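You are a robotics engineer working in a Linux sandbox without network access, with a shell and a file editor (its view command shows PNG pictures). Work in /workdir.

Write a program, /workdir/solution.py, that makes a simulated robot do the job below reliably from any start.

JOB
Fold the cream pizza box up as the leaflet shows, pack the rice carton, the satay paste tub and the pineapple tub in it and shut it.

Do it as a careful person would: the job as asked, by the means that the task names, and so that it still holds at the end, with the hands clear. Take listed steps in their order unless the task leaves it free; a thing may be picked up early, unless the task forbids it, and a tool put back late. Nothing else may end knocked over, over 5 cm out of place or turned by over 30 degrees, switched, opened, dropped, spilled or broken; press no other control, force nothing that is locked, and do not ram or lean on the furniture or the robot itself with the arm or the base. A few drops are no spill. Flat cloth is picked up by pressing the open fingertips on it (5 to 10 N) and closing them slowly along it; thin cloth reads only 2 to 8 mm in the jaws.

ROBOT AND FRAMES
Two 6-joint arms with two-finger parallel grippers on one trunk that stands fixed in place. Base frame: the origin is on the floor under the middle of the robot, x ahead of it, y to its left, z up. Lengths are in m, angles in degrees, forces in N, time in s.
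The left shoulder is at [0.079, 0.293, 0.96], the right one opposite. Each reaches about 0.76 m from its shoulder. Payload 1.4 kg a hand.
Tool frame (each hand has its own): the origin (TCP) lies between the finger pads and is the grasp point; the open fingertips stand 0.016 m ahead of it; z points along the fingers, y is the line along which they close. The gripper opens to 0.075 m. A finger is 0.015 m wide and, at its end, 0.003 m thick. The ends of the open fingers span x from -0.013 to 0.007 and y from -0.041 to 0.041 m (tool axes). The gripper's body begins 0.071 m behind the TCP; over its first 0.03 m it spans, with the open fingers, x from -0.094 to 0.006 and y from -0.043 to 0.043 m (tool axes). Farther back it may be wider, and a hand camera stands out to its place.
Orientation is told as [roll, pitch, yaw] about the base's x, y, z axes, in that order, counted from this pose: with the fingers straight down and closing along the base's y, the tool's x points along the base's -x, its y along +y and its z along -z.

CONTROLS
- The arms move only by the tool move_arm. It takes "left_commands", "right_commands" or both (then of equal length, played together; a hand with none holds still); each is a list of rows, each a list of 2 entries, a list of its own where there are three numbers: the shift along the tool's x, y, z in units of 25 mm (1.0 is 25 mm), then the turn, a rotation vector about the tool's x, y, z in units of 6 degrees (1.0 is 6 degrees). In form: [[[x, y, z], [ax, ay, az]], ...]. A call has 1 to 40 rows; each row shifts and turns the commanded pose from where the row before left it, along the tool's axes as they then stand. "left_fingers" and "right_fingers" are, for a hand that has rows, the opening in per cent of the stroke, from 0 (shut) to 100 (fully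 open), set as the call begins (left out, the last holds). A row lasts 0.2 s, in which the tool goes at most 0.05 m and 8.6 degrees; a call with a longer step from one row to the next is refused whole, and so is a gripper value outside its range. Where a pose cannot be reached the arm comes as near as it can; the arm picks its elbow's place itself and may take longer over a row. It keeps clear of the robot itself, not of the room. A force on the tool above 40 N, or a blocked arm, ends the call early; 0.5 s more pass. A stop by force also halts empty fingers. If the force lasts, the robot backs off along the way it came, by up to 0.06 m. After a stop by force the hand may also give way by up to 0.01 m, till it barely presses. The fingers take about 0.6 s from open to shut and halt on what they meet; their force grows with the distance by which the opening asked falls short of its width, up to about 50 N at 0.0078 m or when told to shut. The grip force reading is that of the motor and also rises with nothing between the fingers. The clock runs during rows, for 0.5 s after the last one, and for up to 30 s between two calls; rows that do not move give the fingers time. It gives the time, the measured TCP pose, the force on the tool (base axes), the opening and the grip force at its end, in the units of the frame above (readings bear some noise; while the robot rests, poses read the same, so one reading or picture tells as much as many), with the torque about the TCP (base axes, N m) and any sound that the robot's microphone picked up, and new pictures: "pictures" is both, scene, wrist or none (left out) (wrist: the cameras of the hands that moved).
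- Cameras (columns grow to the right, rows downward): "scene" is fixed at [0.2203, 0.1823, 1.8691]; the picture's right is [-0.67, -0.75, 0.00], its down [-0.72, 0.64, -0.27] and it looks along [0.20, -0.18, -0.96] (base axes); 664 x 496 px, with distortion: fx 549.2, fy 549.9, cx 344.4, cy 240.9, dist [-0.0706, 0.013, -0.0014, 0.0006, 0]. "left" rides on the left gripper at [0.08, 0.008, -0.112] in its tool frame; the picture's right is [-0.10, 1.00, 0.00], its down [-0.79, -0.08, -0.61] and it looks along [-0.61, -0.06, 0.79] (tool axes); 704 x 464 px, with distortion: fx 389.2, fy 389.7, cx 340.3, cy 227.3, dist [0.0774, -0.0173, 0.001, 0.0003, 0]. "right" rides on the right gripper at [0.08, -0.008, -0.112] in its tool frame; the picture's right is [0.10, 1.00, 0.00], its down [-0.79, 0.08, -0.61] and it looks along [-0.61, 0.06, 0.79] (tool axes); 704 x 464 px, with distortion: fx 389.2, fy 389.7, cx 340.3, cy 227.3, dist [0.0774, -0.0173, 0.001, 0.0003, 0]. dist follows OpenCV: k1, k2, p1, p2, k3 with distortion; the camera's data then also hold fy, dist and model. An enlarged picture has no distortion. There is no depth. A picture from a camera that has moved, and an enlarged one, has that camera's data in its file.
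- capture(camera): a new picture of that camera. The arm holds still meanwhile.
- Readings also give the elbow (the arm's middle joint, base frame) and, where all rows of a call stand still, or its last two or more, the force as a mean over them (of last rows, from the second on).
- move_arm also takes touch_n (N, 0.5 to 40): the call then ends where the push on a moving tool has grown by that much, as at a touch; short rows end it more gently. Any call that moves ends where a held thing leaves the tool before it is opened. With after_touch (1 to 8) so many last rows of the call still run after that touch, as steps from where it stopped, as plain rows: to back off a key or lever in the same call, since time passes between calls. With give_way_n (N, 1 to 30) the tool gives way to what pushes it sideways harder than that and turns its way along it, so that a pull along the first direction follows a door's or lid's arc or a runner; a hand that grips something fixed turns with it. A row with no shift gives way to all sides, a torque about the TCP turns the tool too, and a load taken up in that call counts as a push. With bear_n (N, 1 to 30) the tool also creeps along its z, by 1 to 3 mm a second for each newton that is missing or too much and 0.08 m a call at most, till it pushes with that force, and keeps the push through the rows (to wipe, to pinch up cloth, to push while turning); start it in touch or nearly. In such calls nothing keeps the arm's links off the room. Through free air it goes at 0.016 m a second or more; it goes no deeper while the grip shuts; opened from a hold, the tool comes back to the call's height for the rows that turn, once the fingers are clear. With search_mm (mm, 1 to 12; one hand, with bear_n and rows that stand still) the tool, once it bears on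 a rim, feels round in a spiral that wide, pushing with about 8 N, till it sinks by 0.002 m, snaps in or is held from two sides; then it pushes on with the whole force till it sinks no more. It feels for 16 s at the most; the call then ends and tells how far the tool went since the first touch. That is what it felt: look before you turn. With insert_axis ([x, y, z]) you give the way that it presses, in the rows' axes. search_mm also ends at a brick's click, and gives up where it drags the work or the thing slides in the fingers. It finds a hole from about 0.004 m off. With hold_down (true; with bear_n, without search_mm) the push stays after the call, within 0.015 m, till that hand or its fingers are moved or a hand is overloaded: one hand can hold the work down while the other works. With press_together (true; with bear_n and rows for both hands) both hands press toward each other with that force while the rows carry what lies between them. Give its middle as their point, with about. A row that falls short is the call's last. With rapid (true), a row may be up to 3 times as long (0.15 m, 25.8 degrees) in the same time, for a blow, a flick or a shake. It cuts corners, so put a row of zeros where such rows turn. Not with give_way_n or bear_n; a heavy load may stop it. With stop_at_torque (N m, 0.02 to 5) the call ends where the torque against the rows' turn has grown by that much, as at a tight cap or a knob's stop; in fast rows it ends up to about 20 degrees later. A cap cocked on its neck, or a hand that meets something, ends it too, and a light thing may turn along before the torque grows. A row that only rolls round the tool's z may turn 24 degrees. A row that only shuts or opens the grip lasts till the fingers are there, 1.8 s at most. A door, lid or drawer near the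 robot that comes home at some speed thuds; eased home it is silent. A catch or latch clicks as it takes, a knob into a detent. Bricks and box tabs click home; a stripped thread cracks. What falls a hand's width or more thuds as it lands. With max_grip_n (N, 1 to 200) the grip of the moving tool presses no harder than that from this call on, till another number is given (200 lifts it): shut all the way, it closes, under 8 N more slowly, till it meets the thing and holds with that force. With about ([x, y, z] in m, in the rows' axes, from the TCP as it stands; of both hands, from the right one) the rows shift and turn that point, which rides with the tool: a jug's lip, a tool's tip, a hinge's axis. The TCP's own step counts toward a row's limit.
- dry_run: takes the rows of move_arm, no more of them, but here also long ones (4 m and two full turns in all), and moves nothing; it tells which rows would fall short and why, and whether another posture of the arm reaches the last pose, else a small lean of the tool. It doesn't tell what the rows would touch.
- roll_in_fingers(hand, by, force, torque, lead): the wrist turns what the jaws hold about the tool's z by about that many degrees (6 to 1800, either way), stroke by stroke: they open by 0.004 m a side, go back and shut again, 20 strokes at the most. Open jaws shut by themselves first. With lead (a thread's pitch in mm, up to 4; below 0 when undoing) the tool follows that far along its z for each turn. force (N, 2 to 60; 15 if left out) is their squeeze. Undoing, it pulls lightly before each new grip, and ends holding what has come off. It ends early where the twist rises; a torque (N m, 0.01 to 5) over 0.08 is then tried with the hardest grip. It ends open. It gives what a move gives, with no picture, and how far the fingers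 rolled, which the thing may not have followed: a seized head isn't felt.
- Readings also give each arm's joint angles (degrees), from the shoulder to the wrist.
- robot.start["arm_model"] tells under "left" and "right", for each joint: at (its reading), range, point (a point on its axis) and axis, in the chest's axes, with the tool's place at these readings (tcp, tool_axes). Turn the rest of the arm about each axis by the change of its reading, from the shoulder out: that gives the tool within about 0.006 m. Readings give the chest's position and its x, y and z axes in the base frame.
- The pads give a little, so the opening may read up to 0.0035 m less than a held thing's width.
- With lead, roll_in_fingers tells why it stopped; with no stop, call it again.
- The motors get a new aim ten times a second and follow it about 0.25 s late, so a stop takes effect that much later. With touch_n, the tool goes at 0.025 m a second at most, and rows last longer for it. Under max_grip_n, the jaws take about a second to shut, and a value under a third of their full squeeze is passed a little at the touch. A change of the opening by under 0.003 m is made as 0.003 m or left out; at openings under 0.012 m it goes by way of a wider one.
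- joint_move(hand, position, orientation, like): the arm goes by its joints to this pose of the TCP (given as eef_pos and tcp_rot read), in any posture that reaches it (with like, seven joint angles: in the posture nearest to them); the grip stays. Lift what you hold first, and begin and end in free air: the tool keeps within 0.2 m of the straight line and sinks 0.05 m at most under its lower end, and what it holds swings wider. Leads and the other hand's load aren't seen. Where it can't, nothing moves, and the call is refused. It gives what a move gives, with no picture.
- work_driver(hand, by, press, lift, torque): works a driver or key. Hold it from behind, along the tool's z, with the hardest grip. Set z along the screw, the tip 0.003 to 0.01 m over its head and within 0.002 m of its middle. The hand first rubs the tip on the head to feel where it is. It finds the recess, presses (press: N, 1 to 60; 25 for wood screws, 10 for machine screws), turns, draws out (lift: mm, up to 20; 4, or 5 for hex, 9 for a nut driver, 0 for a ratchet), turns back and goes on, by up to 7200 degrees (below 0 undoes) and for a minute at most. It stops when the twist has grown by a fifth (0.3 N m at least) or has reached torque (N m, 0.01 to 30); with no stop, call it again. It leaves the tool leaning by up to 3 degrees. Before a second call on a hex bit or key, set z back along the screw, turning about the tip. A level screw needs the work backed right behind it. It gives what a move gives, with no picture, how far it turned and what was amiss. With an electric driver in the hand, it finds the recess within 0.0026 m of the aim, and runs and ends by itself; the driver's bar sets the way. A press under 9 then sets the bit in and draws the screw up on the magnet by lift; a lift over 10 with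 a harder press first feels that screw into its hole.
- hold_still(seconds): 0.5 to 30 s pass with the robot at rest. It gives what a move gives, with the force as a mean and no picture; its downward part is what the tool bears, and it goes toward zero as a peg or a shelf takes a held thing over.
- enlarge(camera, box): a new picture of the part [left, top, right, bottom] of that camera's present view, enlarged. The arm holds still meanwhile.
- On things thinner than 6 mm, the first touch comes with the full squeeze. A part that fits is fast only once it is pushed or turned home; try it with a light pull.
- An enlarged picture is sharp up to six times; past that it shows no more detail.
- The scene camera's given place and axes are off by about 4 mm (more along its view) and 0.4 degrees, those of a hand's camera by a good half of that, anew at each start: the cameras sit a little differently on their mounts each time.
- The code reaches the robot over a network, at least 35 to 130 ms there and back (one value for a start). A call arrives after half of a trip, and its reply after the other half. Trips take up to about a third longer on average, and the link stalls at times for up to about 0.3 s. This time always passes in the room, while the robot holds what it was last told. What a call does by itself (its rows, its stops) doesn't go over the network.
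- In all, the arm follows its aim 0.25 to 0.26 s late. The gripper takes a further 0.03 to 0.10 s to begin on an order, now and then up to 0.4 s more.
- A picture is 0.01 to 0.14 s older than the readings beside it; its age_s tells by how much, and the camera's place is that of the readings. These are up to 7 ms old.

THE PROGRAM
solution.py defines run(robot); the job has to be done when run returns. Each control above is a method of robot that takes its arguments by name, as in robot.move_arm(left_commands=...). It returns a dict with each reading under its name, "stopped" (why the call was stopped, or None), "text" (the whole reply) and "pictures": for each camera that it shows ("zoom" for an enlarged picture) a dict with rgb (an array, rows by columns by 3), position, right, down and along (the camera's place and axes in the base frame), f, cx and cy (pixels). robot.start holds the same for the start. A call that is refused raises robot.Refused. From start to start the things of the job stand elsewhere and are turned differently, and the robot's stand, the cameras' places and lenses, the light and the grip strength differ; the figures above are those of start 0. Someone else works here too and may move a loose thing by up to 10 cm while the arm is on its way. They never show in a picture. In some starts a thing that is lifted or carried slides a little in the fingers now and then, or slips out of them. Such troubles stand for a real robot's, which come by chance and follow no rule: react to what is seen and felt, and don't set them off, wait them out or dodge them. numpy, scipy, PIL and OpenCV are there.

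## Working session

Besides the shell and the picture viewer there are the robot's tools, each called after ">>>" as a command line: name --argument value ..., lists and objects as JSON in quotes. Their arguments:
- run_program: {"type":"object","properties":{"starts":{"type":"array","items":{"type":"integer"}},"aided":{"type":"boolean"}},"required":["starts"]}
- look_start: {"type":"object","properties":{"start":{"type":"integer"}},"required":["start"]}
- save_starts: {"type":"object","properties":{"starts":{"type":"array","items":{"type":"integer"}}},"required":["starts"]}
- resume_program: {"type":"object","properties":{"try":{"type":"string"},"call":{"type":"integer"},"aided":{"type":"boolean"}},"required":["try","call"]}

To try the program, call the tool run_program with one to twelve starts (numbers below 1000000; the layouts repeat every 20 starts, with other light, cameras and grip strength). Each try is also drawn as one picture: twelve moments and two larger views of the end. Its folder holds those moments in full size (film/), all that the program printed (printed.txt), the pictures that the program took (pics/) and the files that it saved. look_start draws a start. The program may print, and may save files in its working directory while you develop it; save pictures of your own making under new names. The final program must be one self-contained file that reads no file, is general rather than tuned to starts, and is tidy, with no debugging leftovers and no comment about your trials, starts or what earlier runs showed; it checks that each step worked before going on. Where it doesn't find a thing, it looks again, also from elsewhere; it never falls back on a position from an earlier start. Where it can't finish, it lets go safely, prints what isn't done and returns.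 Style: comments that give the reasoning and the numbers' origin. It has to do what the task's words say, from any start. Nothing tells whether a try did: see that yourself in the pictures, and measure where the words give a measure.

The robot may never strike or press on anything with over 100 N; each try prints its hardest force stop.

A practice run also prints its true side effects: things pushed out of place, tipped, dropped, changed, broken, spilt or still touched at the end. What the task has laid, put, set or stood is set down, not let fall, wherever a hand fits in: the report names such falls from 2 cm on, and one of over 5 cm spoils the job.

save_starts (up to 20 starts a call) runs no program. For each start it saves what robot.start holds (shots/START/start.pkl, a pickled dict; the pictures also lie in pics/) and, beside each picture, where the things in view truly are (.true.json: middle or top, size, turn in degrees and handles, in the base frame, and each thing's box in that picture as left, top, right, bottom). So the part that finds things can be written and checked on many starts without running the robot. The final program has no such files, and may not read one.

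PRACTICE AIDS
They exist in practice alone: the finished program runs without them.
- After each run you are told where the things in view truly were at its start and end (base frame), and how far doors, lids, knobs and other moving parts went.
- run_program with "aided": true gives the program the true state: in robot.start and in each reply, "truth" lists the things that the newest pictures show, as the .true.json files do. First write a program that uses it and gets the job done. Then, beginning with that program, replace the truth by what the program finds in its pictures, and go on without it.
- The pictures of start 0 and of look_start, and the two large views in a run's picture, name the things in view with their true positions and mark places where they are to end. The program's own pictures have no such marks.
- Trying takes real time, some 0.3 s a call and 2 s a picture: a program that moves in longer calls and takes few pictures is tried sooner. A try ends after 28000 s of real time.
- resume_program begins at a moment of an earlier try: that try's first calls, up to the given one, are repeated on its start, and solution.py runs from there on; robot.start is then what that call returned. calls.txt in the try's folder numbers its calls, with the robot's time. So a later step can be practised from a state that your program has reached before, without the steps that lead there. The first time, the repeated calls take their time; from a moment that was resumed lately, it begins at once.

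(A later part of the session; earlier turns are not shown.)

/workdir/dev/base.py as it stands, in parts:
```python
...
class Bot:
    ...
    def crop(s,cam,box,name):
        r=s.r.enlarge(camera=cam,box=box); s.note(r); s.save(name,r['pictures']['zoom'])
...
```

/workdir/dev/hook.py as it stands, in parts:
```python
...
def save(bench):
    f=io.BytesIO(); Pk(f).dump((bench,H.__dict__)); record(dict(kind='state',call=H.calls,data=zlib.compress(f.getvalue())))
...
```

View /tmp/in2.png

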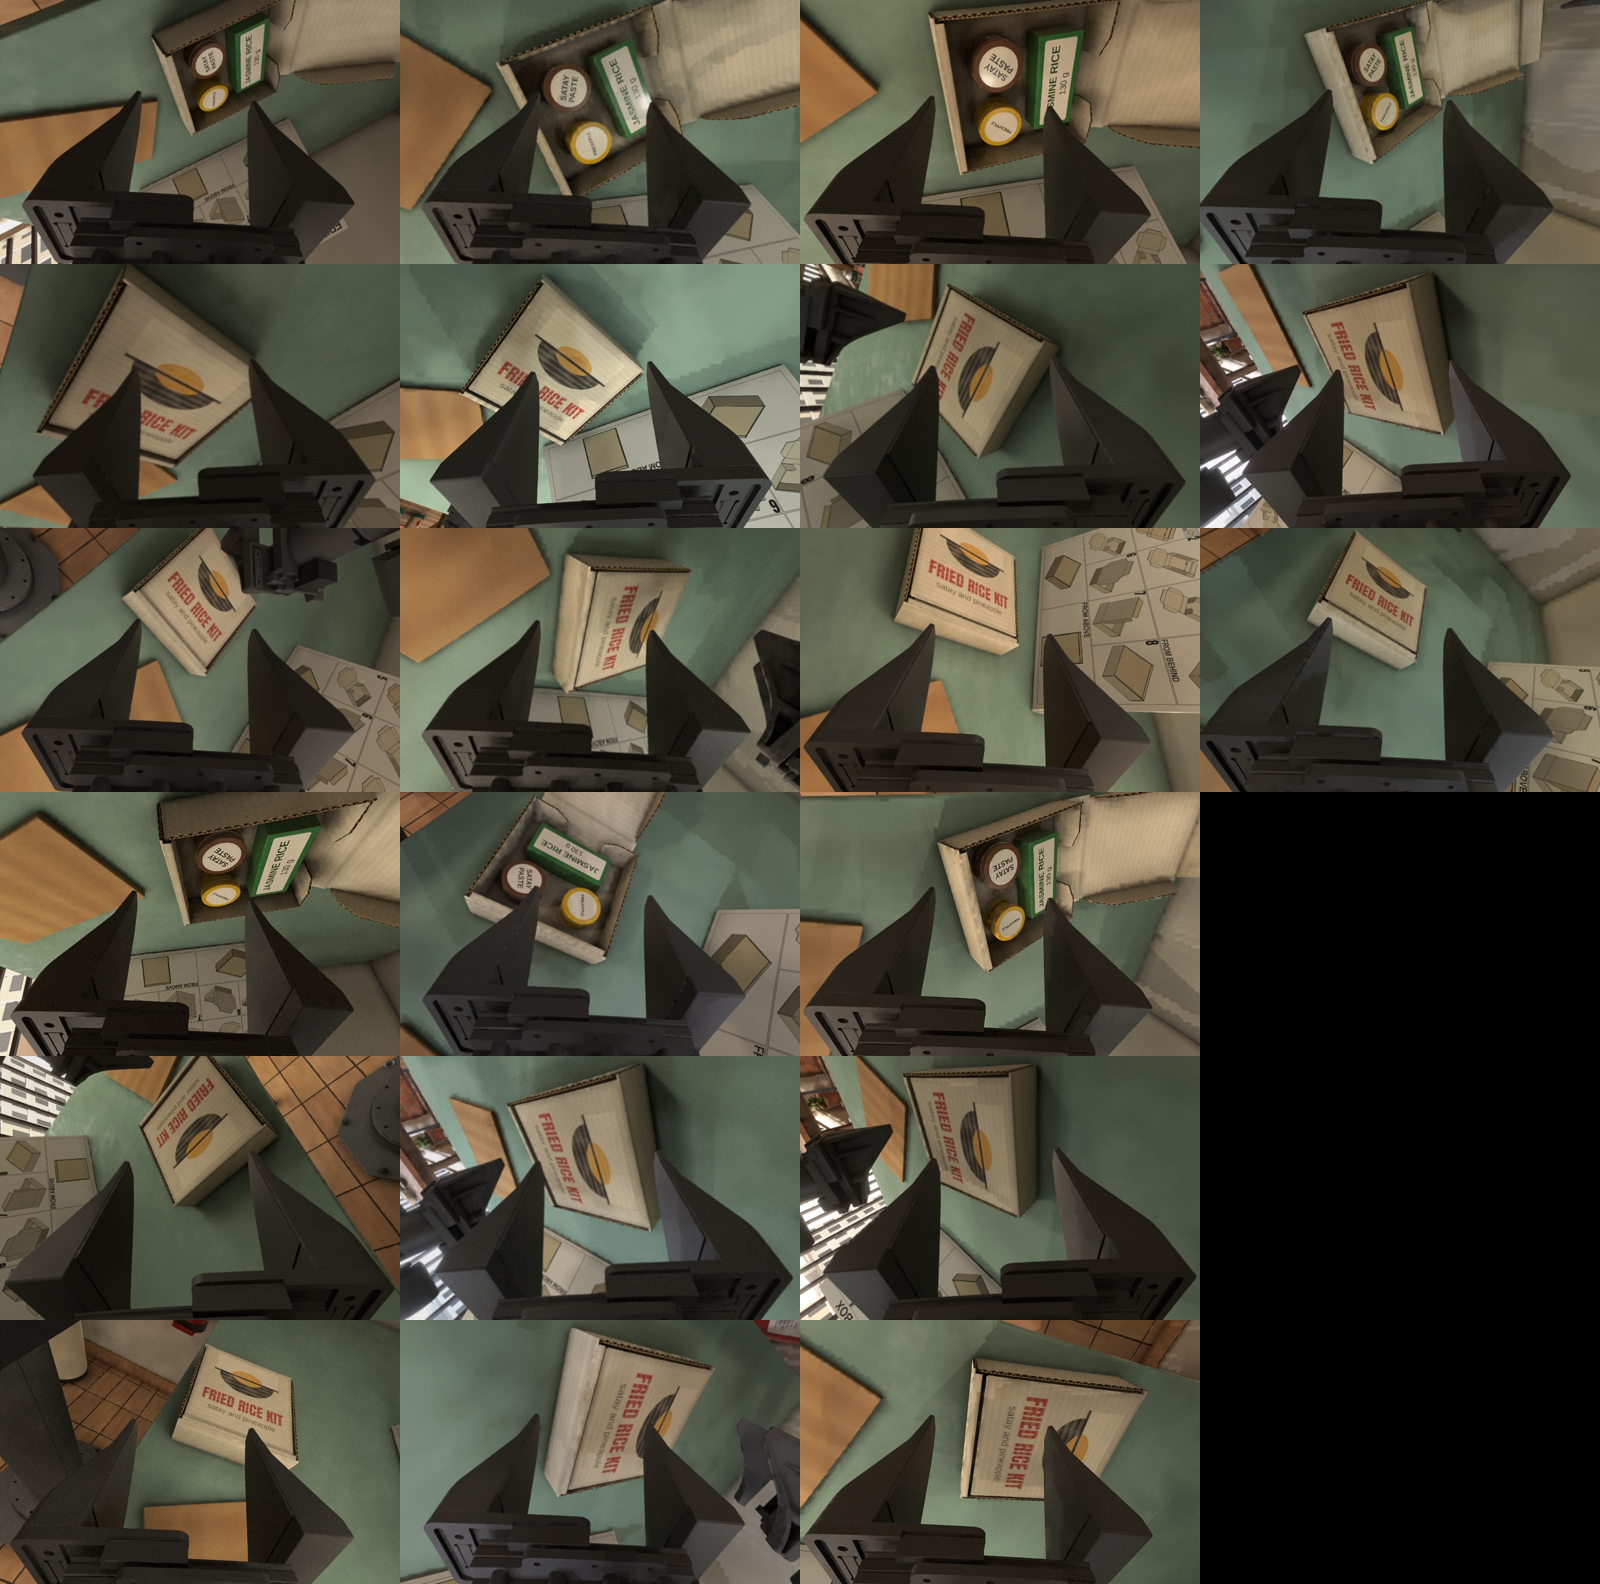

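View /workdir/runs/107_start112/film.png

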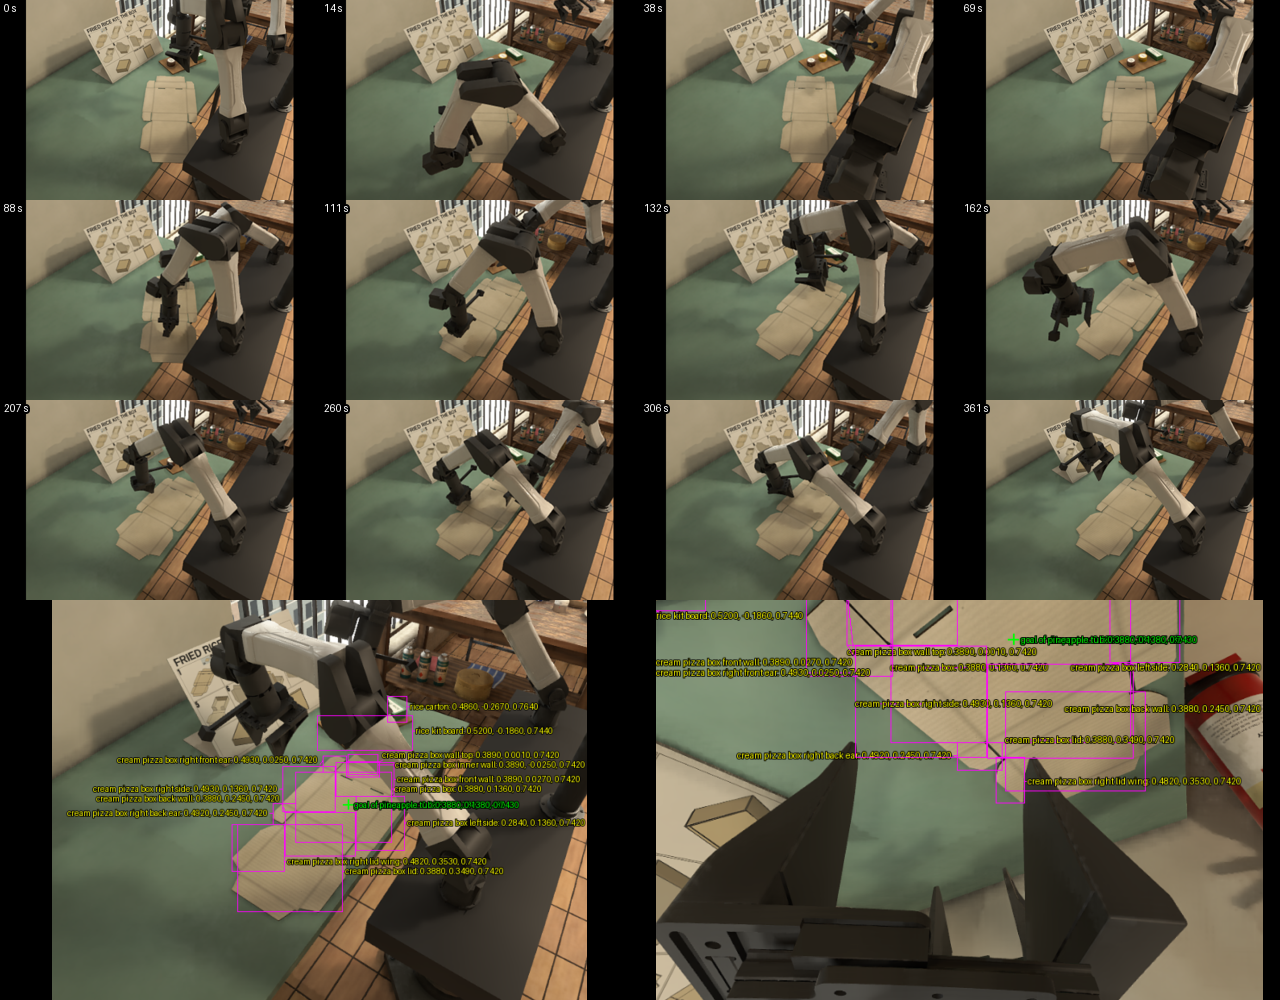

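```bash
cd /workdir; ls runs/107_start112/film; python3 - <<'EOF'
from PIL import Image
import glob
P=sorted(glob.glob('/workdir/runs/107_start112/film/*.png'))[9:11]
ims=[Image.open(p) for p in P]; w,h=ims[0].size
W=Image.new('RGB',(1500,750))
for k,im in enumerate(ims): W.paste(im.crop((int(.3*w),int(.3*h),int(.3*w)+int(.6*h),int(.9*h))).resize((750,750),Image.LANCZOS),(750*k,0))
W.save('/tmp/f112.png')
EOF
cmp solution.py runs/107_start115/solution.py && echo "same file as tried"; python3 -m py_compile solution.py && wc -l solution.py; cat runs/10[67]_start1*/printed.txt | cut -c1-150
```

```text
00_0s.png
01_14s.png
02_38s.png
03_69s.png
04_88s.png
05_111s.png
06_132s.png
07_162s.png
08_207s.png
09_260s.png
10_306s.png
11_361s.png
same file as tried
2970 solution.py
packing the pineapple tub: stopped in row 4 (right hand): the held thing left the tool; the commanded pose is now the measured one
finding the blank and what lies round it: the hands do not see the blank where it was thought to be
folding the side+: an arm fell short of its way
folding the flap: no clear way for the left arm
folding the side+: an arm fell short of its way
squaring the left side: no clear way for the right arm
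packing the rice carton: the rice carton is out of reach
packing the rice carton: the rice carton is out of reach
packing the rice carton: the rice carton is out of reach
Not done: folding the side+, and all that comes after it.
```

View /tmp/f112.png

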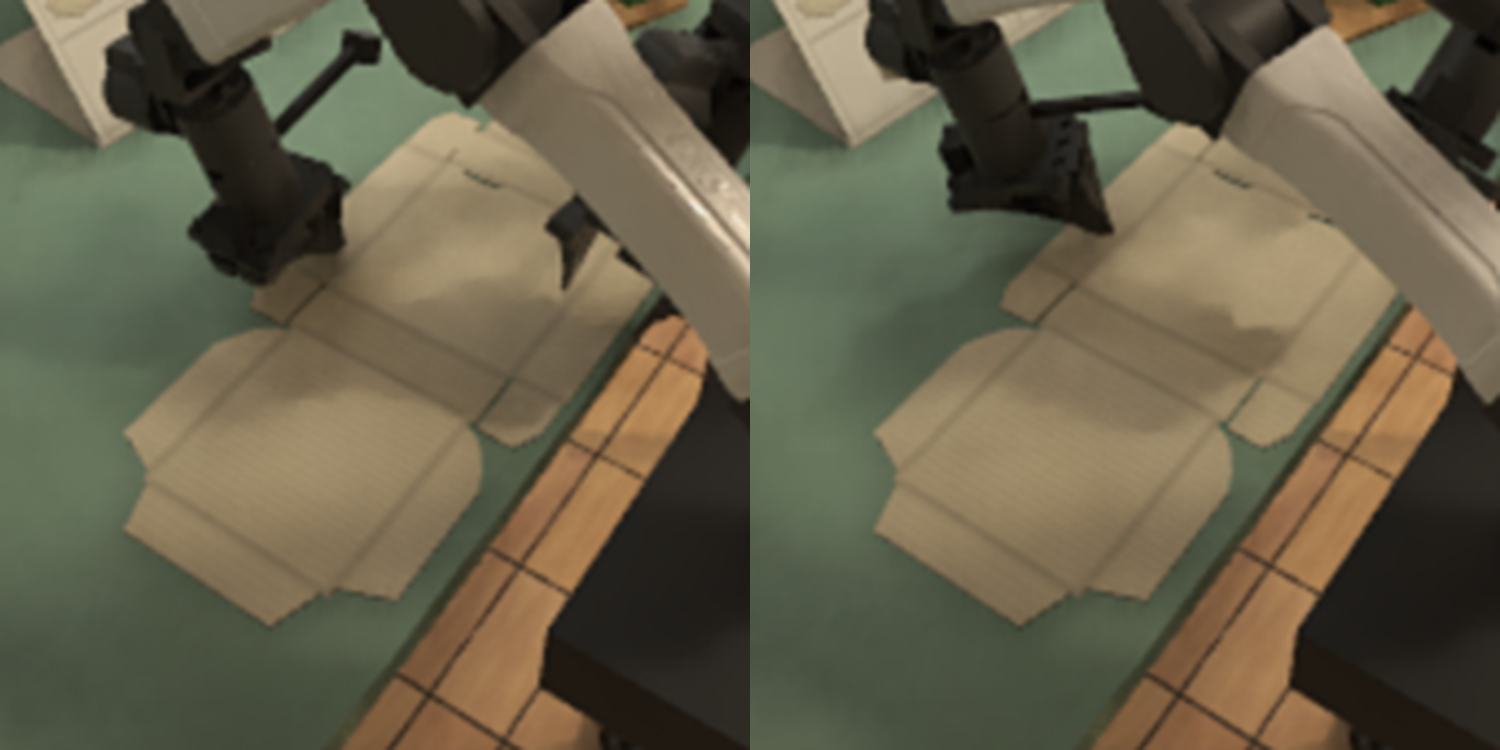

